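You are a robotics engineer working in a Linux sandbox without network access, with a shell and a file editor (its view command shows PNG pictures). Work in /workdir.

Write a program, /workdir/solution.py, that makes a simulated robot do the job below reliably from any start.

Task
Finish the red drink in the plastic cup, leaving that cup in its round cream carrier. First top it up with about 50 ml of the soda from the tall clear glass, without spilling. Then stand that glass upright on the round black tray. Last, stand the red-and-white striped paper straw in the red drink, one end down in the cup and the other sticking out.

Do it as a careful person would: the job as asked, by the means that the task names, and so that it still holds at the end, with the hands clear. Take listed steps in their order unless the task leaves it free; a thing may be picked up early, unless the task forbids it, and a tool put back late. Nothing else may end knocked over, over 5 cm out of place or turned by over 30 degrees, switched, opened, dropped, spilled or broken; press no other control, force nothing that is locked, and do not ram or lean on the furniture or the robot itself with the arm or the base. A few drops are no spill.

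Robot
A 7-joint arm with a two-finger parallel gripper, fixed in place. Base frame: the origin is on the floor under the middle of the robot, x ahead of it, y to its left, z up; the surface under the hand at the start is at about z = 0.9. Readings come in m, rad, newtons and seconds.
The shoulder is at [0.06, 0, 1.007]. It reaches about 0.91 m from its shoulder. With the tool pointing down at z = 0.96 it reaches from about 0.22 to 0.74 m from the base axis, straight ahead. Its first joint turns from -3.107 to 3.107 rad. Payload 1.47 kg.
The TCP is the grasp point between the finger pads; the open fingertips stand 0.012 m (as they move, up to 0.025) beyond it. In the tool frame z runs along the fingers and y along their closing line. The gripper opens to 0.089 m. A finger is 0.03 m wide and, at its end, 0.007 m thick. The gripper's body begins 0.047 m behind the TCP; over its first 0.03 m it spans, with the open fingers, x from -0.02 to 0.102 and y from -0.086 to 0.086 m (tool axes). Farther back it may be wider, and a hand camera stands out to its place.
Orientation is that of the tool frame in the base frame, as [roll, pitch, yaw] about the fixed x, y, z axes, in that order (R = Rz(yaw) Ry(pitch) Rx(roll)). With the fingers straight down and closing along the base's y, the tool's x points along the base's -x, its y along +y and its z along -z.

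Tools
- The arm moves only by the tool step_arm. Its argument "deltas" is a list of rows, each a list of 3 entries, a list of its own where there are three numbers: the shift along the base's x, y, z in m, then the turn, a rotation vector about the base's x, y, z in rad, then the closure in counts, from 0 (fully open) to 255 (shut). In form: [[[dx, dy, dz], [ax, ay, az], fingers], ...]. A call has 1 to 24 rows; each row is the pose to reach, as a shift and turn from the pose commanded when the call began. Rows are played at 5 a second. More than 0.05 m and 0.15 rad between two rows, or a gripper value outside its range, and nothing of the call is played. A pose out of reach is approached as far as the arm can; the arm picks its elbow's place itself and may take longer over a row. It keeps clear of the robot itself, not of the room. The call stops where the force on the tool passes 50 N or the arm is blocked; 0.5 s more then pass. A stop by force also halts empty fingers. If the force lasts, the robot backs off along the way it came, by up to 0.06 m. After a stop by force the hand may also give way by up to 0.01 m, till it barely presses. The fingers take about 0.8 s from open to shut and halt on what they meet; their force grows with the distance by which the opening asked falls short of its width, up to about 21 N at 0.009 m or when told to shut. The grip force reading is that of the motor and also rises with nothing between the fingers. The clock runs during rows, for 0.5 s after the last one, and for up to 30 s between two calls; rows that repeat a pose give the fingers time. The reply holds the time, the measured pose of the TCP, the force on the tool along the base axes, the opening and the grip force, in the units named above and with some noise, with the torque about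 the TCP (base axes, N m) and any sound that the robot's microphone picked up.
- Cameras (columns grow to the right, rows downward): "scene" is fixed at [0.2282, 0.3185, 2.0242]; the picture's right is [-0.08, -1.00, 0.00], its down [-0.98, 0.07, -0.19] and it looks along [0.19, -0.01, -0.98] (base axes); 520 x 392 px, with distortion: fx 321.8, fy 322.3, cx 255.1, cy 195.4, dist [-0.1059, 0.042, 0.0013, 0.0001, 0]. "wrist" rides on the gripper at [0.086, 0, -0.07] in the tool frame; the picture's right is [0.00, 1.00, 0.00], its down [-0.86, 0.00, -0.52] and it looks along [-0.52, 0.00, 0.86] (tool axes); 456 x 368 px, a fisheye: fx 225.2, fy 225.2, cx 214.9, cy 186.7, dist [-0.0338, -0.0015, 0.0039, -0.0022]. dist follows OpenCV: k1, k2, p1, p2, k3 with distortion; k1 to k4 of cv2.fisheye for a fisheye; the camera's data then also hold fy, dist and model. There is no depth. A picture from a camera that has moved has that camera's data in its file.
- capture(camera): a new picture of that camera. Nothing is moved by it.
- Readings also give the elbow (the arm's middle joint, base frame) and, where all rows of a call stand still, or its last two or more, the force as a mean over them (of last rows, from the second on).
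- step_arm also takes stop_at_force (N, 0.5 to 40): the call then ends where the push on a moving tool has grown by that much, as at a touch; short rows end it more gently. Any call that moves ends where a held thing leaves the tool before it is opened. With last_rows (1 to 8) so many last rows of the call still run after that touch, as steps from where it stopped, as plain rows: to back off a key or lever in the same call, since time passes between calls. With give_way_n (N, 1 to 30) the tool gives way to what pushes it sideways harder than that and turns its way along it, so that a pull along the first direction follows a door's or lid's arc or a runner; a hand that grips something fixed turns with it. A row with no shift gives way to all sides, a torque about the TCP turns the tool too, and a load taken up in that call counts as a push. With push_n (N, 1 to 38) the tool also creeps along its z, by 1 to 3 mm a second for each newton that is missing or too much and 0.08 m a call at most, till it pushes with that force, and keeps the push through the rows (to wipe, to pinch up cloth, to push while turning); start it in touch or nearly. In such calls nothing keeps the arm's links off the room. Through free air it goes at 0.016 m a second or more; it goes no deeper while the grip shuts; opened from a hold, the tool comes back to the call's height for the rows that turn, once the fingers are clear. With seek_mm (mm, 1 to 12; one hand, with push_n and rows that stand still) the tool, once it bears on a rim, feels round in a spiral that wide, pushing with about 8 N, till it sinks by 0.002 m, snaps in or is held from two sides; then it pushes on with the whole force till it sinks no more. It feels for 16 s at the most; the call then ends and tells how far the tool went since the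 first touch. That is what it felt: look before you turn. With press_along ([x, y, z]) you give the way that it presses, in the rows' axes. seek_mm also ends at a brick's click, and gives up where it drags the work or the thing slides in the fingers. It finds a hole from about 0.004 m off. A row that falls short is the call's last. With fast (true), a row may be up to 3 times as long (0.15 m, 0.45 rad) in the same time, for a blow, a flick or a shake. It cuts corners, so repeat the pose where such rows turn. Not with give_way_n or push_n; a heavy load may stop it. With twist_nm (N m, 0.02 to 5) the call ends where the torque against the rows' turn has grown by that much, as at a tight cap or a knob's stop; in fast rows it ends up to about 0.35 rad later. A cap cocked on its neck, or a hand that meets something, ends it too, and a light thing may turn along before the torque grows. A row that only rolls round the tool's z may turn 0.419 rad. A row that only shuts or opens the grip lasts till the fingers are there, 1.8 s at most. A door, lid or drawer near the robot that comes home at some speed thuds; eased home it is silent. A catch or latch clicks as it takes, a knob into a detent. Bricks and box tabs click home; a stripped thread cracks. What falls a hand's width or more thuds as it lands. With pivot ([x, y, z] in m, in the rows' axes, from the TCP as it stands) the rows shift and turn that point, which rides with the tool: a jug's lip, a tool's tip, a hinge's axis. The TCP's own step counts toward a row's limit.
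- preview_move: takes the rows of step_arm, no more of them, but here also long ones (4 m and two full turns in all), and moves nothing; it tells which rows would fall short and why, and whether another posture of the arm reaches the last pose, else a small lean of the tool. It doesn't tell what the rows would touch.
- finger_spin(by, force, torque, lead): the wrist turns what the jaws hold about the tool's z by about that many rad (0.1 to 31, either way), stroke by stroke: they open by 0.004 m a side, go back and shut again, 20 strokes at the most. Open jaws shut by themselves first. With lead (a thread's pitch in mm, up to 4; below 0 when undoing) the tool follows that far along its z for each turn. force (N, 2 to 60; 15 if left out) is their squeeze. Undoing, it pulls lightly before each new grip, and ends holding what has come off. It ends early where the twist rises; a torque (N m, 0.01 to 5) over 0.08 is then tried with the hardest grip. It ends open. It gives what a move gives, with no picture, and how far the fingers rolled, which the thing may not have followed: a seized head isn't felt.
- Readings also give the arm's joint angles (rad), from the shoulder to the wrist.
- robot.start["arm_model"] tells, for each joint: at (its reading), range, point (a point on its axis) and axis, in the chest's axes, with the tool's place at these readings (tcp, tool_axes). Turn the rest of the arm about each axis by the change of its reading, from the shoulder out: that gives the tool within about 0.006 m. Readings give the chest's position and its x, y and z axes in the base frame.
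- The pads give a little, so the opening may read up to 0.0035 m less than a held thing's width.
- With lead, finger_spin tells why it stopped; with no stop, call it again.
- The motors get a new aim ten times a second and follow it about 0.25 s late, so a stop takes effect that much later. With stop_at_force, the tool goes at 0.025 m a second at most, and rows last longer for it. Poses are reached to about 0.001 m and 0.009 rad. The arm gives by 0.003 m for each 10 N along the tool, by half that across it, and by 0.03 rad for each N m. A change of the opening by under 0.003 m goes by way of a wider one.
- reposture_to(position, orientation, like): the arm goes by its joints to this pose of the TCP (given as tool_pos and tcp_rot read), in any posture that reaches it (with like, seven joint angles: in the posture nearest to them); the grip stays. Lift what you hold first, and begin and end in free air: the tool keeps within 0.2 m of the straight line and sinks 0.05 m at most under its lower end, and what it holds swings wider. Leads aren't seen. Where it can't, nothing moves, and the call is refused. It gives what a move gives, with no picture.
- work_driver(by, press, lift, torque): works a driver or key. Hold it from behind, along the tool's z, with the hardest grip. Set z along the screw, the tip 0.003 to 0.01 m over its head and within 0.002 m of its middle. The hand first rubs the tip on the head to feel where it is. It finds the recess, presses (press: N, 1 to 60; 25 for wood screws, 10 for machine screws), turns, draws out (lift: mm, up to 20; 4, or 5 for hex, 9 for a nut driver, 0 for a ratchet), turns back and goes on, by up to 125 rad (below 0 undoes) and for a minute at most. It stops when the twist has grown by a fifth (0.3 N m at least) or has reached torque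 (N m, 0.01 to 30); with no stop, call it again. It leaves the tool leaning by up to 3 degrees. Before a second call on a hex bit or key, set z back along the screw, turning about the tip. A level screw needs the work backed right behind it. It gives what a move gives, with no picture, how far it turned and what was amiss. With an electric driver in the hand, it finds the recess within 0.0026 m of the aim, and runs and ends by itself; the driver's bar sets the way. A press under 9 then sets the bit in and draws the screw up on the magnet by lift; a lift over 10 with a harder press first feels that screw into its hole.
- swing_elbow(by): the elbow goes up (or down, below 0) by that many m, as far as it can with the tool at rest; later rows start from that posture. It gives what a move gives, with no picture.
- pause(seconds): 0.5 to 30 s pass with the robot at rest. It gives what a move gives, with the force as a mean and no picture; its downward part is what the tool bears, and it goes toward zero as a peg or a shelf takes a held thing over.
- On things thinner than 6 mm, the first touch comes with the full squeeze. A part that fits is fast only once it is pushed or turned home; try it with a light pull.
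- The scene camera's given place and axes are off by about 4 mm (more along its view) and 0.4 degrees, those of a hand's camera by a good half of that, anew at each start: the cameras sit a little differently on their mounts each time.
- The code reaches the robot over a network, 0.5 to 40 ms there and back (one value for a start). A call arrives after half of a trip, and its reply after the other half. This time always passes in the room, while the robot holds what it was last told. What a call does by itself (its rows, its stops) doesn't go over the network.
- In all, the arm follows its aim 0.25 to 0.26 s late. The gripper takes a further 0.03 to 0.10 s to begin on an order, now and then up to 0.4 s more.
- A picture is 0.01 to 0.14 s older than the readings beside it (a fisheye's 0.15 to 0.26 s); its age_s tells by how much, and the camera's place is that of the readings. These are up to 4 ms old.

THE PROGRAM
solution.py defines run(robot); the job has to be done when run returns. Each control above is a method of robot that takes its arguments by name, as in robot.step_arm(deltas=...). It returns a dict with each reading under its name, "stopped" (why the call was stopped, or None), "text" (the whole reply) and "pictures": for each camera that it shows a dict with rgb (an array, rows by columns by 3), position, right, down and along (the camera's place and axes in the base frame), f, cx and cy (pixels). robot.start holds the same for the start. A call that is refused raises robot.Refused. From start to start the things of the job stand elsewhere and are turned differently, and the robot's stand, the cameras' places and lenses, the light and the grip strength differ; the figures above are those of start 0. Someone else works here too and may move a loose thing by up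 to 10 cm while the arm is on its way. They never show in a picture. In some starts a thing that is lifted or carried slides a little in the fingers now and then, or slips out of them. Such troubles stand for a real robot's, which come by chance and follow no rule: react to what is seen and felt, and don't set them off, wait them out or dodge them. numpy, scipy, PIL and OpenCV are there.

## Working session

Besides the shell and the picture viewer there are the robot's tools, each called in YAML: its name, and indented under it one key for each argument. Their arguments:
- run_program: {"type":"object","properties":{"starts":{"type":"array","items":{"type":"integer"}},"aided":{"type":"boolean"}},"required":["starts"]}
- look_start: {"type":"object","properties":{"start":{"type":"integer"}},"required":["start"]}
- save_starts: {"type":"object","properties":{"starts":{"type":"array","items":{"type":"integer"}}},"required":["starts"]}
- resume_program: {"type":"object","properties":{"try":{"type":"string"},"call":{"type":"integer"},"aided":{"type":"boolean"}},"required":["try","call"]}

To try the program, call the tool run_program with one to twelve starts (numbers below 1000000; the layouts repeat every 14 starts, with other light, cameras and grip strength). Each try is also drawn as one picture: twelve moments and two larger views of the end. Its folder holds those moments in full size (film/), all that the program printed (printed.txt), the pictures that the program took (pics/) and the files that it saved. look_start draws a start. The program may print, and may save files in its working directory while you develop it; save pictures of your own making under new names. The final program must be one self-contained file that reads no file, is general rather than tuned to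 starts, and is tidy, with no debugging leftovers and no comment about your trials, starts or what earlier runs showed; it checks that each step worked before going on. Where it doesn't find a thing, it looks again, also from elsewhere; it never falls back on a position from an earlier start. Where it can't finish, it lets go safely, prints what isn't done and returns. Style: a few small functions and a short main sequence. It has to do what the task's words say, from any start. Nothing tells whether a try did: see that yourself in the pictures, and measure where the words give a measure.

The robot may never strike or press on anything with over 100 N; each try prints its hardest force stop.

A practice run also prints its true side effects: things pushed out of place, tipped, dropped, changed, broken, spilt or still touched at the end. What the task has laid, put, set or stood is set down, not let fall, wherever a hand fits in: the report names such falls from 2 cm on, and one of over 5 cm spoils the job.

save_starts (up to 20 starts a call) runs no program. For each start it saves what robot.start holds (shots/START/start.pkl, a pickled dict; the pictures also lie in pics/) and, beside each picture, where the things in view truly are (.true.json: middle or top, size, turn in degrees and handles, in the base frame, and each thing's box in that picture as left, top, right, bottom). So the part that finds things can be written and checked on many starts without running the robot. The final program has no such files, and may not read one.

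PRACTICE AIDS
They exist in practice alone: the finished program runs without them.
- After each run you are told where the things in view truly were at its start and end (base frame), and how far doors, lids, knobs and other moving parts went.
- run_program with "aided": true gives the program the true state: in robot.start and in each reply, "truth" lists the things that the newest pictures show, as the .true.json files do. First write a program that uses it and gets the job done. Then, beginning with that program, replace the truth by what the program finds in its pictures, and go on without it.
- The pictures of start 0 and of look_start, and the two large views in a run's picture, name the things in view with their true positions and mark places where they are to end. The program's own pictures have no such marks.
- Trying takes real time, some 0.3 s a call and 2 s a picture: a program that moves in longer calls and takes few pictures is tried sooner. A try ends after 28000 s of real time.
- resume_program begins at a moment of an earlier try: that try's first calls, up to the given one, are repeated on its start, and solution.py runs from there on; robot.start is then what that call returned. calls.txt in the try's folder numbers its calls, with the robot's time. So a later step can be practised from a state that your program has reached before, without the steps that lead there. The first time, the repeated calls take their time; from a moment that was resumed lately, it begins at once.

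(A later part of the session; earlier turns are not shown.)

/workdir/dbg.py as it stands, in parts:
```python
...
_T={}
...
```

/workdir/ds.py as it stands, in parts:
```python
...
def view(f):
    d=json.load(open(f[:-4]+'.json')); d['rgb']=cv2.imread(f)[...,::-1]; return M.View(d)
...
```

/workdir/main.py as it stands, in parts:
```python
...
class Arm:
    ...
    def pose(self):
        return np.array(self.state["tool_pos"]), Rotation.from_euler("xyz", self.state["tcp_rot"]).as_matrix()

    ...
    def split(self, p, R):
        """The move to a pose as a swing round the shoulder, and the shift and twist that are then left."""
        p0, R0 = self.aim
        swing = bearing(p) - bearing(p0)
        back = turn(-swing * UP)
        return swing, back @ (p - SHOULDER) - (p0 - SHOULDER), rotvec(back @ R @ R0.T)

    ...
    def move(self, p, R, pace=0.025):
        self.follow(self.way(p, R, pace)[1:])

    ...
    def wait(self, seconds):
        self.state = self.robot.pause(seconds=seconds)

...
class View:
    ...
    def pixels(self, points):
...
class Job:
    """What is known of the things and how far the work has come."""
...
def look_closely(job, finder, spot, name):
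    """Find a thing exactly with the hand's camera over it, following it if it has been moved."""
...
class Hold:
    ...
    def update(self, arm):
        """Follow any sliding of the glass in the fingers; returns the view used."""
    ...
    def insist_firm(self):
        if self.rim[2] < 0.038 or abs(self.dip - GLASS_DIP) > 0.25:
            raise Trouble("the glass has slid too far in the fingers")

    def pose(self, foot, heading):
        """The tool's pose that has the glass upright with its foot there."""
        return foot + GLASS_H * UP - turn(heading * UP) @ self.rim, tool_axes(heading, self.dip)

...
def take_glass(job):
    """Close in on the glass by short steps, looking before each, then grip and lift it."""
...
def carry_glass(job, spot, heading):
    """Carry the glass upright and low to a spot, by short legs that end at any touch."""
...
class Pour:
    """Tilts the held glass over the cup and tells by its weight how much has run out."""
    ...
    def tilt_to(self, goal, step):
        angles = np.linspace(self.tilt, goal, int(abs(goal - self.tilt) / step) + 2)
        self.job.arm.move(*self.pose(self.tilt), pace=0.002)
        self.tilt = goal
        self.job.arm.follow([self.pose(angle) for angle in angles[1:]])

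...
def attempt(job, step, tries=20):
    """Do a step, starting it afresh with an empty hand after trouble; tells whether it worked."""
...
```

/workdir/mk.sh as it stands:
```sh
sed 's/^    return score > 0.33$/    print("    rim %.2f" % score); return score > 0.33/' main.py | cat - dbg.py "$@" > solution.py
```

run_program:
  starts: [101,102,107,108,13,3,17,18,27,4,105,111]
  aided: true

```text
start 101: the program ran to its end; ended at 889 s after 529 calls; force stops 0; side effects: none; picture: runs/021_start101/film.png
truly, at the start (base frame, m): tall glass middle [0.711, 0.459, 0.975], turned -79.0 degrees; red cup middle [0.709, 0.133, 0.911], turned -44.0 degrees; tray top [0.255, 0.582, 0.905], turned 37.0 degrees; paper straw middle [0.502, 0.248, 0.903], turned 128.0 degrees
truly, at the end (base frame, m): tall glass middle [0.252, 0.577, 0.979], turned -42.0 degrees; red cup middle [0.709, 0.133, 0.911], turned -44.0 degrees; tray top [0.255, 0.582, 0.904], turned 37.0 degrees; paper straw middle [0.714, 0.16, 0.948], turned -87.0 degrees
truly, parts that move: lane one cup carrier slides from 0 (shut) to 587 (open) mm: 587 at the start, 587 to 587 on the way, 587 at the end
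solution.py:1119: UserWarning: Gimbal lock detected. Setting third angle to zero since it is not possible to uniquely determine all angles.
  try: _regrasp(job,c,d,True)
KIND t16 A -0.25 -2.43
KIND t255 A -0.28 -1.99
RELEASE A {} stands
KIND t345 A -0.23 -1.94
the arm stopped: stopped in row 3: the held thing left the tool; the commanded pose is now the measured one
fetch: the straw cannot be made out from close by
fetch: the straw cannot be made out from close by
fetch: the straw cannot be made out from close by
fetch: the straw cannot be made out from close by

start 102: the program ran to its end; ended at 547 s after 292 calls; force stops 0; side effects: none; picture: runs/021_start102/film.png
truly, at the start (base frame, m): tall glass middle [0.45, -0.096, 0.975], turned 94.0 degrees; red cup middle [0.545, -0.408, 0.911], turned -89.0 degrees; tray top [0.502, 0.219, 0.904], turned -83.0 degrees; paper straw middle [0.325, -0.093, 0.903], turned -128.0 degrees; round tray middle [0.502, 0.219, 0.912], turned -83.0 degrees
truly, at the end (base frame, m): tall glass middle [0.508, 0.215, 0.98], turned 133.0 degrees; red cup middle [0.545, -0.407, 0.911], turned -89.0 degrees; tray top [0.502, 0.219, 0.905], turned -83.0 degrees; paper straw middle [0.528, -0.387, 0.948], turned -53.0 degrees; lane one cup carrier middle [0.545, -0.406, 0.836], slid to 0.587 (shut 0.0, open 0.587)
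truly, parts that move: lane one cup carrier slides from 0 (shut) to 587 (open) mm: 587 at the start, 587 to 587 on the way, 587 at the end; lane one key slides from 0 (shut) to 4 (open) mm: -0 at the start, -0 to -0 on the way, -0 at the end
solution.py:1119: UserWarning: Gimbal lock detected. Setting third angle to zero since it is not possible to uniquely determine all angles.
  try: _regrasp(job,c,d,True)
KIND t15 A -0.24 -2.46
KIND t251 A -0.26 -2.00
RELEASE A {} stands
KIND t338 dark -0.66 -2.44
RELEASE dark {'hold': 25} stands
KIND t416 dark -0.66 -2.44
RELEASE dark {} stands
KIND t469 dark -0.66 -2.39
RELEASE dark {'hold': 25, 'lean': 28.5, 'up': 0.001} stands
KIND t547 dark -0.66 -2.38

start 107: the program ran to its end; ended at 525 s after 299 calls; force stops 0; side effects: none; picture: runs/021_start107/film.png
truly, at the start (base frame, m): tall glass middle [0.462, 0.392, 0.975], turned 141.0 degrees; red cup middle [0.709, 0.133, 0.911], turned -44.0 degrees; tray top [0.113, 0.47, 0.904], turned -135.0 degrees; paper straw middle [0.332, 0.262, 0.903], turned 67.0 degrees
truly, at the end (base frame, m): tall glass middle [0.11, 0.473, 0.979], turned -179.0 degrees; red cup middle [0.709, 0.133, 0.911], turned -44.0 degrees; tray top [0.113, 0.47, 0.904], turned -135.0 degrees; paper straw middle [0.682, 0.133, 0.948], turned 180.0 degrees; lane one cup carrier middle [0.708, 0.134, 0.836], slid to 0.587 (shut 0.0, open 0.587)
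truly, parts that move: lane one cup carrier slides from 0 (shut) to 587 (open) mm: 587 at the start, 587 to 587 on the way, 587 at the end
solution.py:1119: UserWarning: Gimbal lock detected. Setting third angle to zero since it is not possible to uniquely determine all angles.
  try: _regrasp(job,c,d,True)
KIND t16 A -0.25 -2.48
KIND t267 A -0.27 -1.99
RELEASE A {} stands
KIND t353 A -0.23 -1.95
RELEASE A {'stir': 1} stands
KIND t413 A -0.23 -1.98
RELEASE A {'rock': 1} stands
KIND t470 A -0.23 -1.99
RELEASE A {} stands
KIND t525 A -0.23 -1.99

start 108: the program ran to its end; ended at 498 s after 281 calls; force stops 0; side effects: none; picture: runs/021_start108/film.png
truly, at the start (base frame, m): tall glass middle [0.411, -0.268, 0.975], turned 163.0 degrees; red cup middle [0.545, -0.458, 0.911], turned -89.0 degrees; tray top [0.675, 0.162, 0.905], turned 160.0 degrees; paper straw middle [0.292, -0.11, 0.903], turned 59.0 degrees
truly, at the end (base frame, m): tall glass middle [0.668, 0.149, 0.979], turned -145.0 degrees; red cup middle [0.545, -0.457, 0.911], turned -88.0 degrees; tray top [0.675, 0.162, 0.904], turned 160.0 degrees; paper straw middle [0.533, -0.433, 0.948], turned 124.0 degrees; lane one cup carrier middle [0.545, -0.456, 0.836], slid to 0.587 (shut 0.0, open 0.587)
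truly, parts that move: lane one cup carrier slides from 0 (shut) to 587 (open) mm: 587 at the start, 587 to 587 on the way, 587 at the end
solution.py:1119: UserWarning: Gimbal lock detected. Setting third angle to zero since it is not possible to uniquely determine all angles.
  try: _regrasp(job,c,d,True)
KIND t16 A -0.24 -2.43
KIND t248 A -0.27 -1.99
fetch: the straw is not in the fingers
RELEASE A {} stands
KIND t381 A -0.23 -1.94
RELEASE A {'stir': 1} stands
KIND t440 A -0.23 -1.96
RELEASE A {'rock': 1} stands
KIND t498 A -0.23 -1.95

start 13: the program ran to its end; ended at 514 s after 292 calls; force stops 0; side effects: none; picture: runs/021_start13/film.png
truly, at the start (base frame, m): tall glass middle [0.538, 0.387, 0.975], turned -94.0 degrees; red cup middle [0.709, 0.133, 0.911], turned -44.0 degrees; tray top [0.146, 0.465, 0.904], turned 36.0 degrees; paper straw middle [0.389, 0.255, 0.903], turned 56.0 degrees; round tray middle [0.146, 0.465, 0.912], turned 36.0 degrees
truly, at the end (base frame, m): tall glass middle [0.146, 0.464, 0.979], turned -52.0 degrees; red cup middle [0.708, 0.132, 0.911], turned -44.0 degrees; tray top [0.146, 0.465, 0.904], turned 36.0 degrees; paper straw middle [0.682, 0.13, 0.948], turned 180.0 degrees; lane one cup carrier middle [0.708, 0.134, 0.836], slid to 0.587 (shut 0.0, open 0.587)
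truly, parts that move: lane one cup carrier slides from 0 (shut) to 587 (open) mm: 587 at the start, 587 to 587 on the way, 587 at the end
solution.py:1119: UserWarning: Gimbal lock detected. Setting third angle to zero since it is not possible to uniquely determine all angles.
  try: _regrasp(job,c,d,True)
KIND t14 A -0.24 -2.44
KIND t255 A -0.21 -1.93
RELEASE A {} stands
KIND t340 A -0.22 -1.97
RELEASE A {'stir': 1} stands
KIND t400 A -0.22 -1.96
RELEASE A {'rock': 1} stands
KIND t459 A -0.23 -1.96
RELEASE A {} stands
KIND t514 A -0.22 -1.96

start 3: the program ran to its end; ended at 522 s after 280 calls; force stops 0; side effects: none; picture: runs/021_start3/film.png
truly, at the start (base frame, m): tall glass middle [0.711, 0.459, 0.975], turned -79.0 degrees; red cup middle [0.709, 0.133, 0.911], turned -44.0 degrees; tray top [0.255, 0.582, 0.905], turned 37.0 degrees; paper straw middle [0.502, 0.248, 0.903], turned 128.0 degrees
truly, at the end (base frame, m): tall glass middle [0.252, 0.579, 0.979], turned -41.0 degrees; red cup middle [0.709, 0.133, 0.911], turned -44.0 degrees; tray top [0.255, 0.582, 0.904], turned 37.0 degrees; paper straw middle [0.687, 0.016, 0.903], turned 48.0 degrees; lane one cup carrier middle [0.708, 0.134, 0.836], slid to 0.587 (shut 0.0, open 0.587)
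truly, parts that move: lane one cup carrier slides from 0 (shut) to 587 (open) mm: 587 at the start, 587 to 587 on the way, 587 at the end
KIND t15 A -0.25 -2.39
KIND t261 dark -0.76 -2.40
RELEASE dark {'hold': 25} TOPPLED
KIND t377 dark -0.72 -2.37
fetch: the straw does not sit square in the fingers
RELEASE dark {} TOPPLED
KIND t522 pale -0.30 -0.57

start 17: the program ran to its end; ended at 533 s after 294 calls; force stops 0; side effects: none; picture: runs/021_start17/film.png
truly, at the start (base frame, m): tall glass middle [0.71, 0.459, 0.975], turned -79.0 degrees; red cup middle [0.709, 0.133, 0.911], turned -44.0 degrees; tray top [0.255, 0.582, 0.905], turned 37.0 degrees; paper straw middle [0.502, 0.248, 0.903], turned 128.0 degrees
truly, at the end (base frame, m): tall glass middle [0.258, 0.578, 0.979], turned -42.0 degrees; red cup middle [0.709, 0.133, 0.911], turned -43.0 degrees; tray top [0.255, 0.582, 0.904], turned 37.0 degrees; paper straw middle [0.625, 0.143, 0.946], turned -5.0 degrees; lane one cup carrier middle [0.708, 0.134, 0.836], slid to 0.587 (shut 0.0, open 0.587)
truly, parts that move: lane one cup carrier slides from 0 (shut) to 587 (open) mm: 587 at the start, 587 to 587 on the way, 587 at the end
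KIND t14 A -0.24 -2.38
KIND t252 dark -0.76 -2.42
fetch: the straw has been moved
RELEASE dark {'hold': 25} TOPPLED
KIND t392 dark -0.72 -2.38
fetch: the straw does not sit square in the fingers
RELEASE dark {} TOPPLED
KIND t533 pale -0.31 -0.60

start 18: the program ran to its end; ended at 502 s after 273 calls; force stops 0; side effects: none; picture: runs/021_start18/film.png
truly, at the start (base frame, m): tall glass middle [0.45, -0.096, 0.975], turned 94.0 degrees; red cup middle [0.545, -0.408, 0.911], turned -89.0 degrees; tray top [0.502, 0.219, 0.904], turned -83.0 degrees; paper straw middle [0.325, -0.093, 0.903], turned -128.0 degrees
truly, at the end (base frame, m): tall glass middle [0.493, 0.21, 0.979], turned 128.0 degrees; red cup middle [0.545, -0.408, 0.911], turned -89.0 degrees; tray top [0.502, 0.219, 0.905], turned -83.0 degrees; paper straw middle [0.49, -0.33, 0.943], turned -63.0 degrees; lane one cup carrier middle [0.545, -0.406, 0.836], slid to 0.587 (shut 0.0, open 0.587)
truly, parts that move: lane one cup carrier slides from 0 (shut) to 587 (open) mm: 587 at the start, 587 to 587 on the way, 587 at the end
KIND t17 A -0.24 -2.41
KIND t250 dark -0.73 -2.42
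RELEASE dark {'hold': 25} TOPPLED
KIND t362 dark -0.71 -2.40
fetch: the straw does not sit square in the fingers
RELEASE dark {} TOPPLED
KIND t502 pale -0.29 -0.56

start 27: the program ran to its end; ended at 620 s after 336 calls; force stops 0; side effects: none; picture: runs/021_start27/film.png
truly, at the start (base frame, m): tall glass middle [0.538, 0.387, 0.975], turned -94.0 degrees; red cup middle [0.709, 0.133, 0.911], turned -44.0 degrees; tray top [0.146, 0.465, 0.904], turned 36.0 degrees; paper straw middle [0.389, 0.255, 0.903], turned 56.0 degrees; round tray middle [0.146, 0.465, 0.912], turned 36.0 degrees
truly, at the end (base frame, m): tall glass middle [0.151, 0.462, 0.979], turned -51.0 degrees; red cup middle [0.708, 0.133, 0.911], turned -44.0 degrees; tray top [0.146, 0.465, 0.904], turned 36.0 degrees; paper straw middle [0.688, 0.053, 0.947], turned -108.0 degrees; lane one cup carrier middle [0.708, 0.134, 0.836], slid to 0.587 (shut 0.0, open 0.587)
truly, parts that move: lane one cup carrier slides from 0 (shut) to 587 (open) mm: 587 at the start, 587 to 587 on the way, 587 at the end
KIND t16 A -0.23 -2.40
KIND t253 dark -0.77 -2.42
RELEASE dark {'hold': 25} TOPPLED
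KIND t362 dark -0.72 -2.40
RELEASE dark {} TOPPLED
KIND t463 pale -0.29 -0.58
fetch: the straw does not sit square in the fingers
RELEASE pale {'hold': 25, 'lean': 28.5, 'up': 0.001} TOPPLED
KIND t620 pale -0.28 -0.58

start 4: the program ran to its end; ended at 508 s after 293 calls; force stops 0; side effects: none; picture: runs/021_start4/film.png
truly, at the start (base frame, m): tall glass middle [0.45, -0.096, 0.975], turned 94.0 degrees; red cup middle [0.545, -0.408, 0.911], turned -89.0 degrees; tray top [0.502, 0.219, 0.904], turned -83.0 degrees; paper straw middle [0.325, -0.093, 0.903], turned -128.0 degrees; round tray middle [0.502, 0.219, 0.912], turned -83.0 degrees
truly, at the end (base frame, m): tall glass middle [0.504, 0.231, 0.979], turned 136.0 degrees; red cup middle [0.544, -0.406, 0.911], turned -88.0 degrees; tray top [0.502, 0.22, 0.904], turned -83.0 degrees; paper straw middle [0.531, -0.383, 0.948], turned -57.0 degrees; lane one cup carrier middle [0.545, -0.406, 0.836], slid to 0.587 (shut 0.0, open 0.587)
truly, parts that move: lane one cup carrier slides from 0 (shut) to 587 (open) mm: 587 at the start, 587 to 587 on the way, 587 at the end; lane one key slides from 0 (shut) to 4 (open) mm: -0 at the start, -0 to -0 on the way, -0 at the end
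solution.py:1119: UserWarning: Gimbal lock detected. Setting third angle to zero since it is not possible to uniquely determine all angles.
  try: _regrasp(job,c,d,True)
KIND t14 A -0.26 -2.37
KIND t254 A -0.23 -1.93
RELEASE A {} stands
KIND t341 A -0.24 -2.00
RELEASE A {'stir': 1} stands
KIND t399 A -0.24 -2.01
RELEASE A {'rock': 1} stands
KIND t455 A -0.24 -1.99
RELEASE A {} stands
KIND t508 A -0.24 -1.97

start 105: the program ran to its end; ended at 499 s after 290 calls; force stops 0; side effects: none; picture: runs/021_start105/film.png
truly, at the start (base frame, m): tall glass middle [0.595, 0.216, 0.975], turned 1.0 degrees; red cup middle [0.744, 0.097, 0.911], turned -44.0 degrees; tray top [0.295, 0.575, 0.905], turned 49.0 degrees; paper straw middle [0.41, 0.243, 0.903], turned -29.0 degrees; round tray middle [0.295, 0.575, 0.913], turned 49.0 degrees
truly, at the end (base frame, m): tall glass middle [0.294, 0.576, 0.98], turned 46.0 degrees; red cup middle [0.745, 0.097, 0.911], turned -44.0 degrees; tray top [0.295, 0.575, 0.905], turned 49.0 degrees; paper straw middle [0.719, 0.106, 0.948], turned 167.0 degrees; lane one cup carrier middle [0.743, 0.098, 0.836], slid to 0.587 (shut 0.0, open 0.587)
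truly, parts that move: lane one cup carrier slides from 0 (shut) to 587 (open) mm: 587 at the start, 587 to 587 on the way, 587 at the end
solution.py:1119: UserWarning: Gimbal lock detected. Setting third angle to zero since it is not possible to uniquely determine all angles.
  try: _regrasp(job,c,d,True)
KIND t14 A -0.24 -2.38
KIND t238 A -0.27 -2.00
RELEASE A {} stands
KIND t327 A -0.22 -1.94
RELEASE A {'stir': 1} stands
KIND t387 A -0.22 -1.95
RELEASE A {'rock': 1} stands
KIND t444 A -0.22 -1.93
RELEASE A {} stands
KIND t499 A -0.22 -1.96

start 111: the program ran to its end; ended at 527 s after 290 calls; force stops 0; side effects: none; picture: runs/021_start111/film.png
truly, at the start (base frame, m): tall glass middle [0.538, 0.387, 0.975], turned -94.0 degrees; red cup middle [0.709, 0.133, 0.911], turned -44.0 degrees; tray top [0.146, 0.465, 0.904], turned 36.0 degrees; paper straw middle [0.389, 0.255, 0.903], turned 56.0 degrees; round tray middle [0.146, 0.465, 0.912], turned 36.0 degrees
truly, at the end (base frame, m): tall glass middle [0.152, 0.464, 0.979], turned -53.0 degrees; red cup middle [0.709, 0.133, 0.911], turned -44.0 degrees; tray top [0.146, 0.465, 0.904], turned 36.0 degrees; paper straw middle [0.685, 0.045, 0.944], turned -112.0 degrees; lane one cup carrier middle [0.708, 0.134, 0.836], slid to 0.587 (shut 0.0, open 0.587)
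truly, parts that move: lane one cup carrier slides from 0 (shut) to 587 (open) mm: 587 at the start, 587 to 587 on the way, 587 at the end
KIND t14 A -0.24 -2.47
KIND t247 dark -0.75 -2.45
fetch: the straw has been moved
RELEASE dark {'hold': 25} TOPPLED
KIND t378 pale -0.31 -0.56
fetch: the straw does not sit square in the fingers
RELEASE pale {} TOPPLED
KIND t526 pale -0.31 -0.58
```

```bash
cd /workdir; for s in 3 17 18 27 111 102; do echo "== $s"; grep -h " ST \|RELEASE\|SNAP.*ml\|!play.*_release" runs/021_start$s/log.txt | cut -c1-150 | sed 's/stopped in row.*F \[/F[/'; done
```

```text
== 3
    SNAP #67 +13 2 ml t115.5 [0.709, 0.133, 0.911] -44.0 0 glass 73
    SNAP #74 +13 17 ml t132.5 [0.709, 0.133, 0.911] -44.0 0 glass 75
    SNAP #81 +13 32 ml t148.3 [0.709, 0.133, 0.911] -44.0 0 glass 77
    SNAP #88 +13 34 ml t163.7 [0.709, 0.133, 0.911] -44.0 0 glass 77
    SNAP #95 +13 37 ml t179.0 [0.709, 0.133, 0.911] -44.0 0 glass 77
    ST #175 leant t330.6 mid [-27.  -0. 953.] lean 25 foot 0.863 cup [0.709, 0.133, 0.911] -44.0 0
    ST #177 held t356.1 mid [-27.  -0. 953.] lean 25 foot 0.863 cup [0.709, 0.133, 0.911] -44.0 0
    ST #179 open t357.5 mid [-86.   9. 945.] lean 63 foot 0.899 cup [0.709, 0.133, 0.911] -44.0 0
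    ST #181 wait t358.6 mid [-86.   9. 945.] lean 63 foot 0.899 cup [0.709, 0.133, 0.911] -44.0 0
    ST #183 wait t360.2 mid [-86.   9. 945.] lean 63 foot 0.899 cup [0.709, 0.133, 0.911] -44.0 0
    ST #185 wait t362.8 mid [-86.   9. 945.] lean 63 foot 0.899 cup [0.709, 0.133, 0.911] -44.0 0
    ST #187 back t365.0 mid [-86.   9. 945.] lean 63 foot 0.899 cup [0.709, 0.133, 0.911] -44.0 0
    ST #189 wait t368.6 mid [-86.   9. 945.] lean 63 foot 0.899 cup [0.709, 0.133, 0.911] -44.0 0
RELEASE dark {'hold': 25} TOPPLED
    ST #196 later t376.6 mid [-86.   9. 945.] lean 63 foot 0.899 cup [0.709, 0.133, 0.911] -44.0 0
    ST #261 held t501.2 mid [-26.   1. 954.] lean 25 foot 0.863 cup [0.709, 0.133, 0.911] -44.0 0
    ST #263 open t502.6 mid [-42.   1. 990.] lean 54 foot 0.93 cup [0.709, 0.133, 0.911] -44.0 0
    ST #265 wait t503.7 mid [-42.   1. 990.] lean 54 foot 0.93 cup [0.709, 0.133, 0.911] -44.0 0
    ST #267 wait t505.3 mid [-42.   1. 990.] lean 54 foot 0.93 cup [0.709, 0.133, 0.911] -44.0 0
    ST #269 wait t507.9 mid [-42.   1. 990.] lean 54 foot 0.93 cup [0.709, 0.133, 0.911] -44.0 0
    ST #271 back t510.1 mid [-32. -42. 984.] lean 60 foot 0.934 cup [0.709, 0.133, 0.911] -44.0 0
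    ST #273 wait t513.6 mid [-31. -41. 983.] lean 61 foot 0.933 cup [0.709, 0.133, 0.911] -44.0 0
RELEASE dark {} TOPPLED
    ST #280 later t522.0 mid [ -19. -115.  903.] lean 89 foot 0.899 cup [0.709, 0.133, 0.911] -44.0 0
== 17
    SNAP #67 +13 -9 ml t113.3 [0.709, 0.133, 0.911] -44.0 0 glass 73
    SNAP #74 +13 12 ml t130.1 [0.709, 0.133, 0.911] -44.0 0 glass 75
    SNAP #81 +13 22 ml t145.7 [0.709, 0.133, 0.911] -44.0 0 glass 76
    SNAP #88 +13 31 ml t160.9 [0.709, 0.133, 0.911] -44.0 0 glass 77
    SNAP #95 +13 35 ml t176.2 [0.709, 0.133, 0.911] -44.0 0 glass 77
    ST #189 leant t345.9 mid [-25.  -0. 954.] lean 26 foot 0.864 cup [0.709, 0.133, 0.911] -44.0 0
    ST #191 held t371.4 mid [-25.  -0. 954.] lean 25 foot 0.863 cup [0.709, 0.133, 0.911] -44.0 0
    ST #193 open t372.8 mid [-94.  10. 943.] lean 64 foot 0.899 cup [0.709, 0.133, 0.911] -44.0 0
    ST #195 wait t373.8 mid [-94.  10. 943.] lean 64 foot 0.899 cup [0.709, 0.133, 0.911] -44.0 0
    ST #197 wait t375.3 mid [-94.  10. 943.] lean 64 foot 0.899 cup [0.709, 0.133, 0.911] -44.0 0
    ST #199 wait t377.9 mid [-94.  10. 943.] lean 64 foot 0.899 cup [0.709, 0.133, 0.911] -44.0 0
    ST #201 back t380.0 mid [-94.  10. 943.] lean 64 foot 0.899 cup [0.709, 0.133, 0.911] -44.0 0
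    ST #203 wait t383.6 mid [-94.  10. 943.] lean 64 foot 0.899 cup [0.709, 0.133, 0.911] -44.0 0
RELEASE dark {'hold': 25} TOPPLED
    ST #210 later t391.9 mid [-94.  10. 943.] lean 64 foot 0.899 cup [0.709, 0.133, 0.911] -44.0 0
    ST #275 held t513.1 mid [-25.  -0. 954.] lean 26 foot 0.864 cup [0.709, 0.133, 0.911] -43.0 0
    ST #277 open t514.4 mid [-57.   4. 970.] lean 80 foot 0.951 cup [0.709, 0.133, 0.911] -43.0 0
    ST #279 wait t515.5 mid [-82.   8. 946.] lean 62 foot 0.899 cup [0.709, 0.133, 0.911] -43.0 0
    ST #281 wait t517.0 mid [-82.   8. 946.] lean 62 foot 0.899 cup [0.709, 0.133, 0.911] -43.0 0
    ST #283 wait t519.5 mid [-82.   8. 946.] lean 62 foot 0.899 cup [0.709, 0.133, 0.911] -43.0 0
    ST #285 back t521.7 mid [-82.   8. 946.] lean 62 foot 0.899 cup [0.709, 0.133, 0.911] -43.0 0
    ST #287 wait t525.2 mid [-82.   8. 946.] lean 62 foot 0.899 cup [0.709, 0.133, 0.911] -43.0 0
RELEASE dark {} TOPPLED
    ST #294 later t533.4 mid [-82.   8. 946.] lean 62 foot 0.899 cup [0.709, 0.133, 0.911] -43.0 0
== 18
    SNAP #64 +13 -6 ml t110.0 [0.545, -0.408, 0.911] -89.0 0 glass 73
    SNAP #71 +13 15 ml t126.9 [0.545, -0.408, 0.911] -89.0 0 glass 75
    SNAP #78 +13 21 ml t142.5 [0.545, -0.408, 0.911] -89.0 0 glass 76
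    SNAP #85 +13 35 ml t157.8 [0.545, -0.408, 0.911] -89.0 0 glass 77
    SNAP #92 +13 42 ml t173.0 [0.545, -0.408, 0.911] -89.0 0 glass 77
    ST #169 leant t316.3 mid [-16.  20. 953.] lean 26 foot 0.863 cup [0.545, -0.408, 0.911] -89.0 0
    ST #171 held t341.8 mid [-16.  20. 954.] lean 25 foot 0.863 cup [0.545, -0.408, 0.911] -89.0 0
    ST #173 open t343.2 mid [-52.  71. 944.] lean 64 foot 0.899 cup [0.545, -0.408, 0.911] -89.0 0
    ST #175 wait t344.2 mid [-52.  71. 944.] lean 64 foot 0.899 cup [0.545, -0.408, 0.911] -89.0 0
    ST #177 wait t345.7 mid [-52.  71. 944.] lean 64 foot 0.899 cup [0.545, -0.408, 0.911] -89.0 0
    ST #179 wait t348.3 mid [-52.  71. 944.] lean 64 foot 0.899 cup [0.545, -0.408, 0.911] -89.0 0
    ST #181 back t350.4 mid [-52.  71. 944.] lean 64 foot 0.899 cup [0.545, -0.408, 0.911] -89.0 0
    ST #183 wait t354.0 mid [-52.  71. 944.] lean 64 foot 0.899 cup [0.545, -0.408, 0.911] -89.0 0
RELEASE dark {'hold': 25} TOPPLED
    ST #190 later t362.1 mid [-52.  71. 944.] lean 64 foot 0.899 cup [0.545, -0.408, 0.911] -89.0 0
    ST #254 held t481.9 mid [-17.  20. 954.] lean 26 foot 0.864 cup [0.545, -0.408, 0.911] -89.0 0
    ST #256 open t483.3 mid [-55.  73. 943.] lean 64 foot 0.899 cup [0.545, -0.408, 0.911] -89.0 0
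    ST #258 wait t484.3 mid [-55.  73. 943.] lean 64 foot 0.899 cup [0.545, -0.408, 0.911] -89.0 0
    ST #260 wait t485.8 mid [-55.  73. 943.] lean 64 foot 0.899 cup [0.545, -0.408, 0.911] -89.0 0
    ST #262 wait t488.4 mid [-55.  73. 943.] lean 64 foot 0.899 cup [0.545, -0.408, 0.911] -89.0 0
    ST #264 back t490.5 mid [-55.  73. 943.] lean 64 foot 0.899 cup [0.545, -0.408, 0.911] -89.0 0
    ST #266 wait t494.0 mid [-55.  73. 943.] lean 64 foot 0.899 cup [0.545, -0.408, 0.911] -89.0 0
RELEASE dark {} TOPPLED
    ST #273 later t502.2 mid [-55.  73. 943.] lean 64 foot 0.899 cup [0.545, -0.408, 0.911] -89.0 0
== 27
    SNAP #63 +13 -18 ml t109.2 [0.709, 0.133, 0.911] -44.0 0 glass 73
    SNAP #70 +13 18 ml t126.2 [0.709, 0.133, 0.911] -44.0 0 glass 76
    SNAP #77 +13 22 ml t142.0 [0.709, 0.133, 0.911] -44.0 0 glass 76
    SNAP #84 +13 24 ml t157.4 [0.709, 0.133, 0.911] -44.0 0 glass 77
    SNAP #91 +13 28 ml t172.8 [0.709, 0.133, 0.911] -44.0 0 glass 78
    ST #169 leant t316.1 mid [-27.   1. 953.] lean 26 foot 0.863 cup [0.709, 0.133, 0.911] -44.0 0
    ST #171 held t341.7 mid [-27.   1. 953.] lean 25 foot 0.862 cup [0.709, 0.133, 0.911] -44.0 0
    ST #173 open t343.1 mid [-58.   7. 956.] lean 56 foot 0.9 cup [0.709, 0.133, 0.911] -44.0 0
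    ST #175 wait t344.2 mid [-85.  10. 945.] lean 63 foot 0.899 cup [0.709, 0.133, 0.911] -44.0 0
    ST #177 wait t345.8 mid [-85.  10. 945.] lean 63 foot 0.899 cup [0.709, 0.133, 0.911] -44.0 0
    ST #179 wait t348.4 mid [-85.  10. 945.] lean 63 foot 0.899 cup [0.709, 0.133, 0.911] -44.0 0
    ST #181 back t350.5 mid [-85.  10. 945.] lean 63 foot 0.899 cup [0.709, 0.133, 0.911] -44.0 0
    ST #183 wait t354.1 mid [-85.  10. 945.] lean 63 foot 0.899 cup [0.709, 0.133, 0.911] -44.0 0
RELEASE dark {'hold': 25} TOPPLED
    ST #190 later t362.4 mid [-85.  10. 945.] lean 63 foot 0.899 cup [0.709, 0.133, 0.911] -44.0 0
    ST #235 held t442.5 mid [-27.   6. 952.] lean 27 foot 0.863 cup [0.709, 0.133, 0.911] -44.0 0
    ST #237 open t443.9 mid [-81.  50. 942.] lean 65 foot 0.899 cup [0.709, 0.133, 0.911] -44.0 0
    ST #239 wait t445.0 mid [-81.  50. 942.] lean 65 foot 0.899 cup [0.709, 0.133, 0.911] -44.0 0
    ST #241 wait t446.6 mid [-81.  50. 942.] lean 65 foot 0.899 cup [0.709, 0.133, 0.911] -44.0 0
    ST #243 wait t449.1 mid [-81.  50. 942.] lean 65 foot 0.899 cup [0.709, 0.133, 0.911] -44.0 0
    ST #245 back t451.3 mid [-81.  50. 942.] lean 65 foot 0.899 cup [0.709, 0.133, 0.911] -44.0 0
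    ST #247 wait t454.9 mid [-81.  50. 942.] lean 65 foot 0.899 cup [0.709, 0.133, 0.911] -44.0 0
RELEASE dark {} TOPPLED
    ST #254 later t463.1 mid [-81.  50. 942.] lean 65 foot 0.899 cup [0.709, 0.133, 0.911] -44.0 0
    ST #315 leant t573.2 mid [-28.   1. 950.] lean 28 foot 0.862 cup [0.708, 0.133, 0.912] -44.0 1
    ST #317 held t598.8 mid [-28.   1. 950.] lean 29 foot 0.862 cup [0.708, 0.133, 0.911] -44.0 1
    ST #319 open t600.2 mid [-46.  -0. 985.] lean 56 foot 0.929 cup [0.708, 0.133, 0.911] -44.0 0
    ST #321 wait t601.2 mid [-46.  -0. 985.] lean 56 foot 0.929 cup [0.708, 0.133, 0.911] -44.0 0
    ST #323 wait t602.8 mid [-46.  -0. 985.] lean 56 foot 0.929 cup [0.708, 0.133, 0.911] -44.0 0
    ST #325 wait t605.4 mid [-46.  -0. 985.] lean 57 foot 0.93 cup [0.708, 0.133, 0.911] -44.0 0
    ST #327 back t607.6 mid [-41. -47. 984.] lean 61 foot 0.934 cup [0.708, 0.133, 0.911] -44.0 0
    ST #329 wait t611.2 mid [-36. -43. 981.] lean 62 foot 0.933 cup [0.708, 0.133, 0.911] -44.0 0
RELEASE pale {'hold': 25, 'lean': 28.5, 'up': 0.001} TOPPLED
    ST #336 later t619.5 mid [-18. -80. 947.] lean 62 foot 0.899 cup [0.708, 0.133, 0.911] -44.0 0
== 111
    SNAP #63 +13 -8 ml t107.1 [0.709, 0.133, 0.911] -44.0 0 glass 73
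    SNAP #70 +13 24 ml t124.0 [0.709, 0.133, 0.911] -44.0 0 glass 76
    SNAP #77 +13 29 ml t139.7 [0.709, 0.133, 0.911] -44.0 0 glass 77
    SNAP #84 +13 30 ml t155.0 [0.709, 0.133, 0.911] -44.0 0 glass 77
    SNAP #91 +13 37 ml t170.3 [0.709, 0.133, 0.911] -44.0 0 glass 78
    ST #185 leant t331.9 mid [-25.  -1. 953.] lean 25 foot 0.863 cup [0.709, 0.133, 0.911] -44.0 0
    ST #187 held t357.5 mid [-25.  -1. 953.] lean 25 foot 0.863 cup [0.709, 0.133, 0.911] -44.0 0
    ST #189 open t358.9 mid [-42.  -1. 989.] lean 51 foot 0.925 cup [0.709, 0.133, 0.911] -44.0 0
    ST #191 wait t359.9 mid [-42.  -1. 989.] lean 51 foot 0.925 cup [0.709, 0.133, 0.911] -44.0 0
    ST #193 wait t361.4 mid [-43.  -1. 989.] lean 51 foot 0.926 cup [0.709, 0.133, 0.911] -44.0 0
    ST #195 wait t364.0 mid [-43.  -1. 990.] lean 51 foot 0.927 cup [0.709, 0.133, 0.911] -44.0 0
    ST #197 back t366.2 mid [-33. -44. 985.] lean 59 foot 0.933 cup [0.709, 0.133, 0.911] -44.0 0
    ST #199 wait t369.7 mid [-26. -49. 976.] lean 65 foot 0.933 cup [0.709, 0.133, 0.911] -44.0 0
RELEASE dark {'hold': 25} TOPPLED
    ST #206 later t377.7 mid [-28. -84. 945.] lean 63 foot 0.899 cup [0.709, 0.133, 0.911] -44.0 0
    ST #271 held t506.0 mid [-27.  -1. 953.] lean 25 foot 0.862 cup [0.709, 0.133, 0.911] -44.0 0
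    ST #273 open t507.4 mid [-44.   0. 987.] lean 52 foot 0.926 cup [0.709, 0.133, 0.911] -44.0 0
    ST #275 wait t508.4 mid [-44.   0. 988.] lean 52 foot 0.926 cup [0.709, 0.133, 0.911] -44.0 0
    ST #277 wait t510.0 mid [-44.   0. 988.] lean 53 foot 0.927 cup [0.709, 0.133, 0.911] -44.0 0
    ST #279 wait t512.5 mid [-45.   0. 988.] lean 53 foot 0.928 cup [0.709, 0.133, 0.911] -44.0 0
    ST #281 back t514.7 mid [-35. -43. 984.] lean 61 foot 0.934 cup [0.709, 0.133, 0.911] -44.0 0
    ST #283 wait t518.2 mid [-35. -42. 983.] lean 61 foot 0.933 cup [0.709, 0.133, 0.911] -44.0 0
RELEASE pale {} TOPPLED
    ST #290 later t526.5 mid [-23. -87. 944.] lean 63 foot 0.899 cup [0.709, 0.133, 0.911] -44.0 0
== 102
    SNAP #64 +13 2 ml t106.2 [0.545, -0.408, 0.911] -89.0 0 glass 74
    SNAP #71 +13 25 ml t123.0 [0.545, -0.408, 0.911] -89.0 0 glass 76
    SNAP #78 +13 38 ml t138.5 [0.545, -0.408, 0.911] -89.0 0 glass 77
    SNAP #85 +13 43 ml t153.7 [0.545, -0.408, 0.911] -89.0 0 glass 77
    SNAP #92 +13 45 ml t168.9 [0.545, -0.408, 0.911] -89.0 0 glass 78
    ST #170 held t317.9 mid [-16.  21. 953.] lean 26 foot 0.863 cup [0.545, -0.408, 0.911] -89.0 0
    ST #172 open t319.2 mid [-16.  22. 948.] lean 31 foot 0.862 cup [0.545, -0.408, 0.911] -89.0 0
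    ST #174 wait t320.2 mid [-16.  22. 948.] lean 31 foot 0.862 cup [0.545, -0.408, 0.911] -89.0 0
    ST #176 wait t321.8 mid [-16.  22. 948.] lean 31 foot 0.862 cup [0.545, -0.408, 0.911] -89.0 0
    ST #178 wait t324.3 mid [-16.  22. 948.] lean 31 foot 0.862 cup [0.545, -0.408, 0.911] -89.0 0
    ST #180 back t326.4 mid [-16.  22. 948.] lean 31 foot 0.862 cup [0.545, -0.408, 0.911] -89.0 0
    ST #182 wait t329.9 mid [-16.  22. 948.] lean 31 foot 0.862 cup [0.545, -0.408, 0.911] -89.0 0
RELEASE A {} stands
    ST #189 later t337.9 mid [-16.  22. 948.] lean 31 foot 0.862 cup [0.545, -0.408, 0.911] -89.0 0
    ST #203 leant t370.3 mid [-18.  19. 953.] lean 26 foot 0.863 cup [0.545, -0.407, 0.911] -89.0 0
    ST #205 held t395.8 mid [-18.  19. 953.] lean 25 foot 0.863 cup [0.545, -0.407, 0.911] -89.0 0
    ST #207 open t397.6 mid [-18.  20. 948.] lean 30 foot 0.861 cup [0.545, -0.407, 0.911] -89.0 0
    ST #209 wait t398.6 mid [-18.  20. 948.] lean 30 foot 0.861 cup [0.545, -0.407, 0.911] -89.0 0
    ST #211 wait t400.1 mid [-18.  20. 948.] lean 30 foot 0.861 cup [0.545, -0.407, 0.911] -89.0 0
    ST #213 wait t402.6 mid [-18.  20. 948.] lean 30 foot 0.861 cup [0.545, -0.407, 0.911] -89.0 0
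    ST #215 back t404.8 mid [-18.  20. 948.] lean 30 foot 0.861 cup [0.545, -0.407, 0.911] -89.0 0
    ST #217 wait t408.3 mid [-18.  20. 948.] lean 30 foot 0.861 cup [0.545, -0.407, 0.911] -89.0 0
RELEASE dark {'hold': 25} stands
    ST #224 later t416.4 mid [-18.  20. 948.] lean 30 foot 0.861 cup [0.545, -0.407, 0.911] -89.0 0
    ST #238 held t449.1 mid [-16.  20. 954.] lean 26 foot 0.864 cup [0.545, -0.407, 0.911] -89.0 0
    ST #240 open t450.4 mid [-17.  22. 948.] lean 30 foot 0.861 cup [0.545, -0.407, 0.911] -89.0 0
    ST #242 wait t451.4 mid [-17.  22. 948.] lean 30 foot 0.861 cup [0.545, -0.407, 0.911] -89.0 0
    ST #244 wait t453.0 mid [-17.  22. 948.] lean 30 foot 0.861 cup [0.545, -0.407, 0.911] -89.0 0
    ST #246 wait t455.5 mid [-17.  22. 948.] lean 30 foot 0.861 cup [0.545, -0.407, 0.911] -89.0 0
    ST #248 back t457.6 mid [-17.  22. 948.] lean 30 foot 0.861 cup [0.545, -0.407, 0.911] -89.0 0
    ST #250 wait t461.1 mid [-17.  22. 948.] lean 30 foot 0.861 cup [0.545, -0.407, 0.911] -89.0 0
RELEASE dark {} stands
    ST #257 later t469.2 mid [-17.  22. 948.] lean 30 foot 0.861 cup [0.545, -0.407, 0.911] -89.0 0
    ST #271 leant t501.4 mid [-17.  22. 950.] lean 28 foot 0.861 cup [0.545, -0.407, 0.911] -89.0 0
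    ST #273 held t526.9 mid [-17.  22. 950.] lean 27 foot 0.861 cup [0.545, -0.407, 0.911] -89.0 0
    ST #275 open t528.2 mid [-17.  22. 948.] lean 30 foot 0.861 cup [0.545, -0.407, 0.911] -89.0 0
    ST #277 wait t529.3 mid [-17.  22. 948.] lean 30 foot 0.861 cup [0.545, -0.407, 0.911] -89.0 0
    ST #279 wait t530.8 mid [-17.  22. 948.] lean 30 foot 0.861 cup [0.545, -0.407, 0.911] -89.0 0
    ST #281 wait t533.3 mid [-17.  22. 948.] lean 30 foot 0.861 cup [0.545, -0.407, 0.911] -89.0 0
    ST #283 back t535.4 mid [-17.  22. 948.] lean 30 foot 0.861 cup [0.545, -0.407, 0.911] -89.0 0
    ST #285 wait t539.0 mid [-17.  22. 948.] lean 30 foot 0.861 cup [0.545, -0.407, 0.911] -89.0 0
RELEASE dark {'hold': 25, 'lean': 28.5, 'up': 0.001} stands
    ST #292 later t547.2 mid [-17.  22. 948.] lean 30 foot 0.861 cup [0.545, -0.407, 0.911] -89.0 0
```

```bash
cd /workdir && cat > t24.py <<'E'
import glob,sys,ds,numpy as np,main as M,re,cv2
rows=[]
for s in sys.argv[2:]:
    run=f'runs/{sys.argv[1]}_start'+s; log=open(run+'/log.txt').read()
    calls=[l.split() for l in open(run+'/calls.txt') if re.match(r'\d+ ',l)]
    caps=[int(l[0]) for l in calls if l[3]=='capture']
    fs=sorted((f for f in glob.glob(run+'/pics/*.png') if '/000_' not in f),key=lambda f:int(f.split('/')[-1].split('_')[0]))
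    F=dict(zip(caps,fs)); ims=[]
    for n,tag,x,y in re.findall(r'SNAP #(\d+) (.*?) t[\d.]+ \[([-\d.]+), ([-\d.]+)',log):
        f=F[int(n)]; c=np.array([float(x),float(y),0.945]); v=ds.view(f); u,w=v.pixels(c); d=np.linalg.norm(c-v.position); H=0.05*v.focal[0]/d
        im=cv2.warpAffine(cv2.imread(f),np.float32([[80/H,0,70-u*80/H],[0,80/H,80-w*80/H]]),(110,160),flags=cv2.INTER_CUBIC)
        im=np.clip(im*1.3,0,255).astype(np.uint8); cv2.putText(im,f'{s} {tag}',(1,14),0,0.4,(255,255,0),1); ims.append(im)
    ims=ims[-16:]
    while len(ims)<16: ims.append(ims[0]*0)
    rows.append(np.hstack(ims))
cv2.imwrite('/tmp/m.png',np.vstack(rows))
E
python3 t24.py 021 3 17 18 27 111 101 102 13 4
```

```text
(no output)
```

View /tmp/m.png

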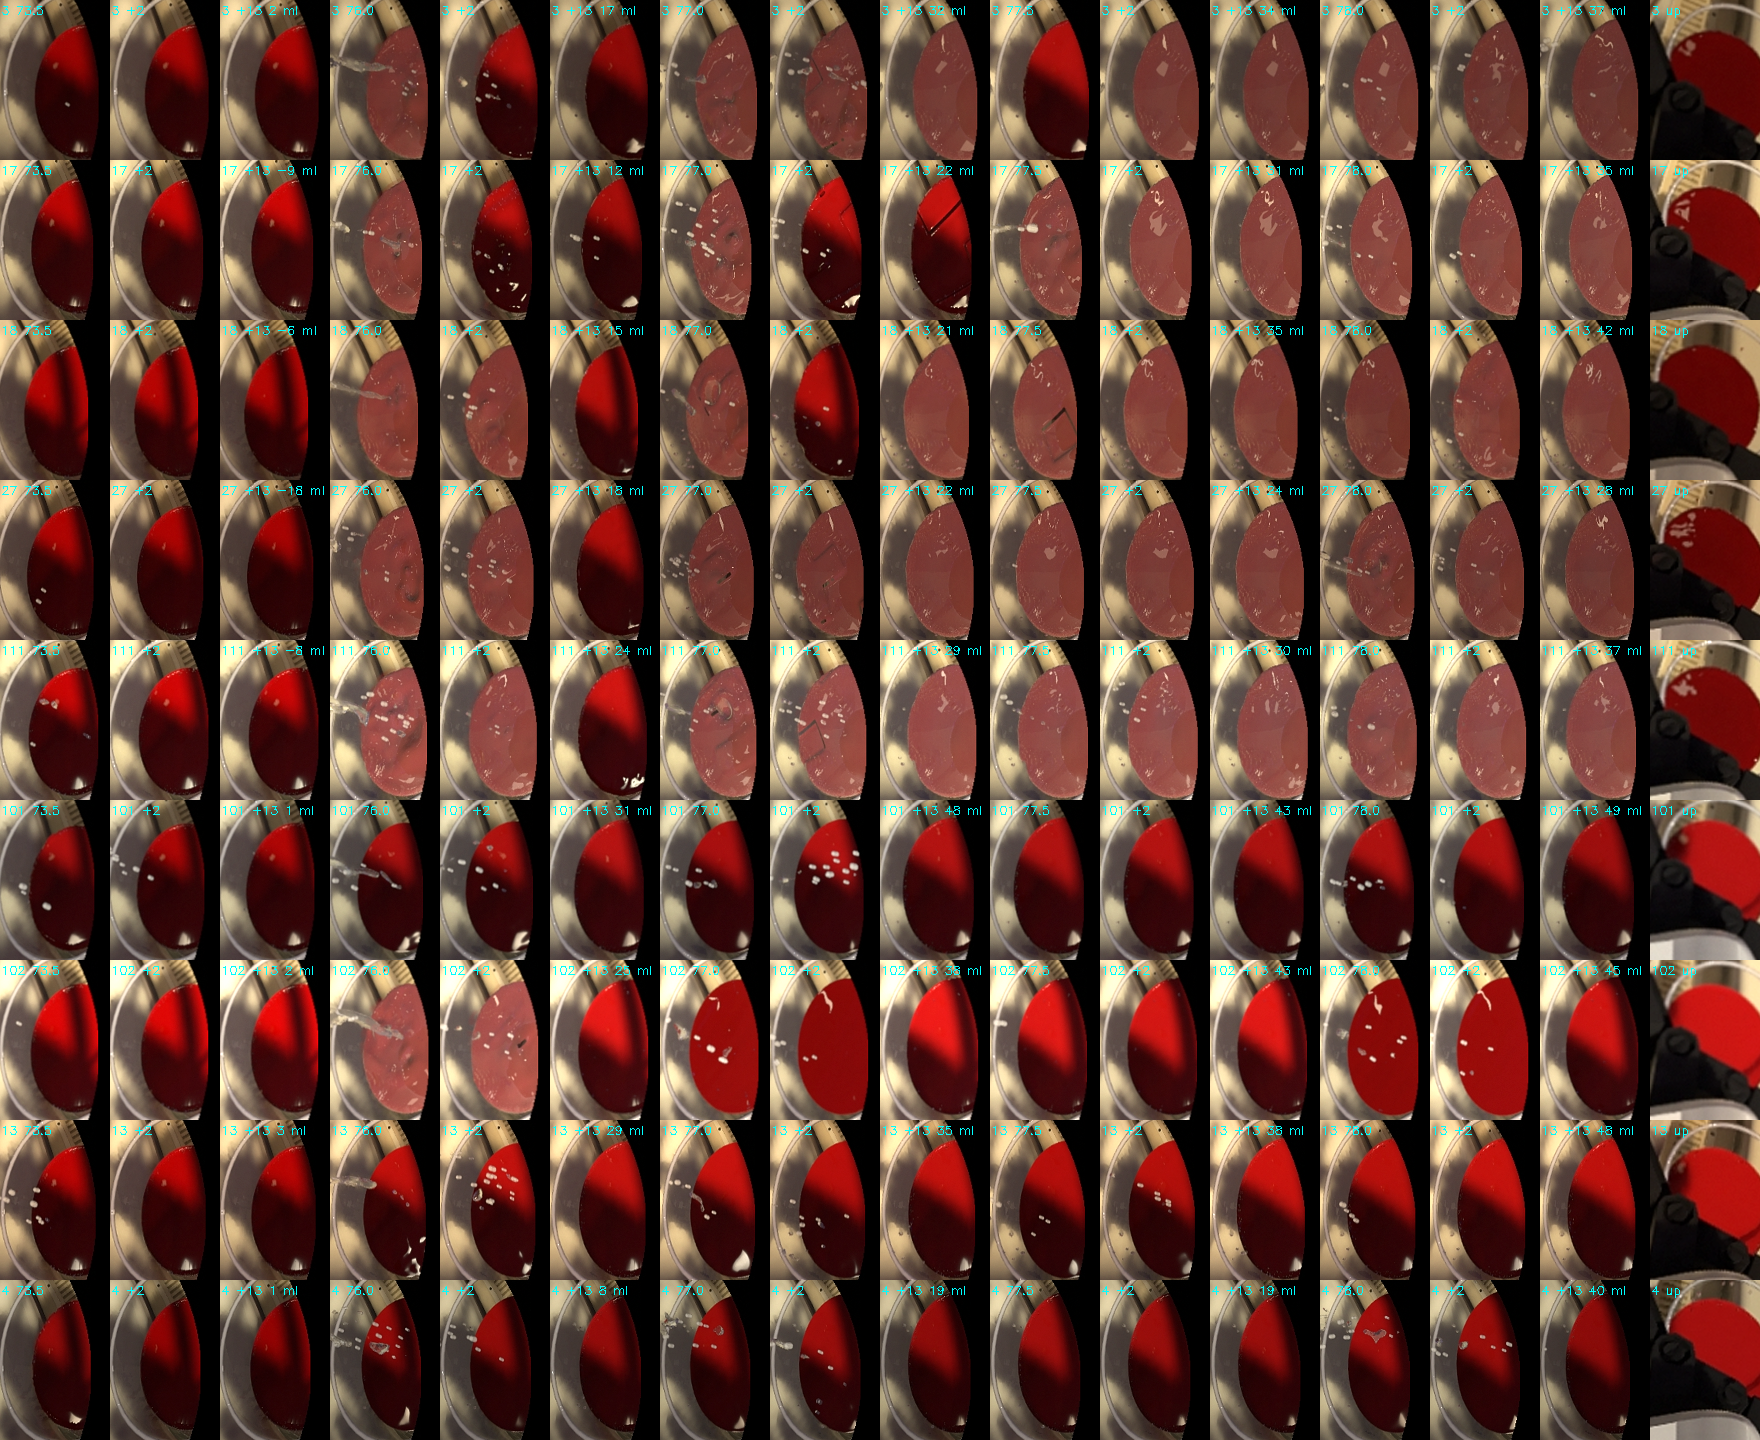

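```bash
cd /workdir
cat > exp8.py <<'E'


# ======== experiment: slow pour only
def _cupsnap(job,tag):
    job.arm.robot.capture(camera='wrist'); k=_T.get('red cup',{}); g=_T.get('tall glass',{})
    print('    SNAP #%d %s t%.1f'%(job.arm.robot.n,tag,job.arm.state['time']),k.get('centre'),k.get('yaw'),k.get('tilt'),'glass',g.get('tilt'))
def _quick(job):
    arm=job.arm; take_glass(job); pour=Pour(job); carry_glass(job,pour.pose(0)[0],pour.heading); arm.move(*pour.pose(0),pace=0.01)
    job.hold.update(arm); job.hold.insist_firm(); pour.tilt_to(np.radians(55),0.05); job.hold.update(arm); job.hold.insist_firm()
    try:
        pour.tilt_to(np.radians(70),0.01); job.hold.update(arm); pour.tilt_to(np.radians(72.5),RATE)
        for a in np.linspace(72.5,78.3,NS+1)[1:]:
            pour.tilt_to(np.radians(a),RATE); _cupsnap(job,'%.1f'%a)
        arm.wait(10); _cupsnap(job,'+10')
    finally: pour.tilt_to(0.0,0.05)
    _cupsnap(job,'up')
def _run(robot):
    job=Job(robot); arm=job.arm; attempt(job,survey); job.cup=look_closely(job,find_cup,job.cup,'cup')
    attempt(job,_quick,3)
RATE,NS=0.0004,16
E
./mk.sh exp8.py
```

```text
(no output)
```

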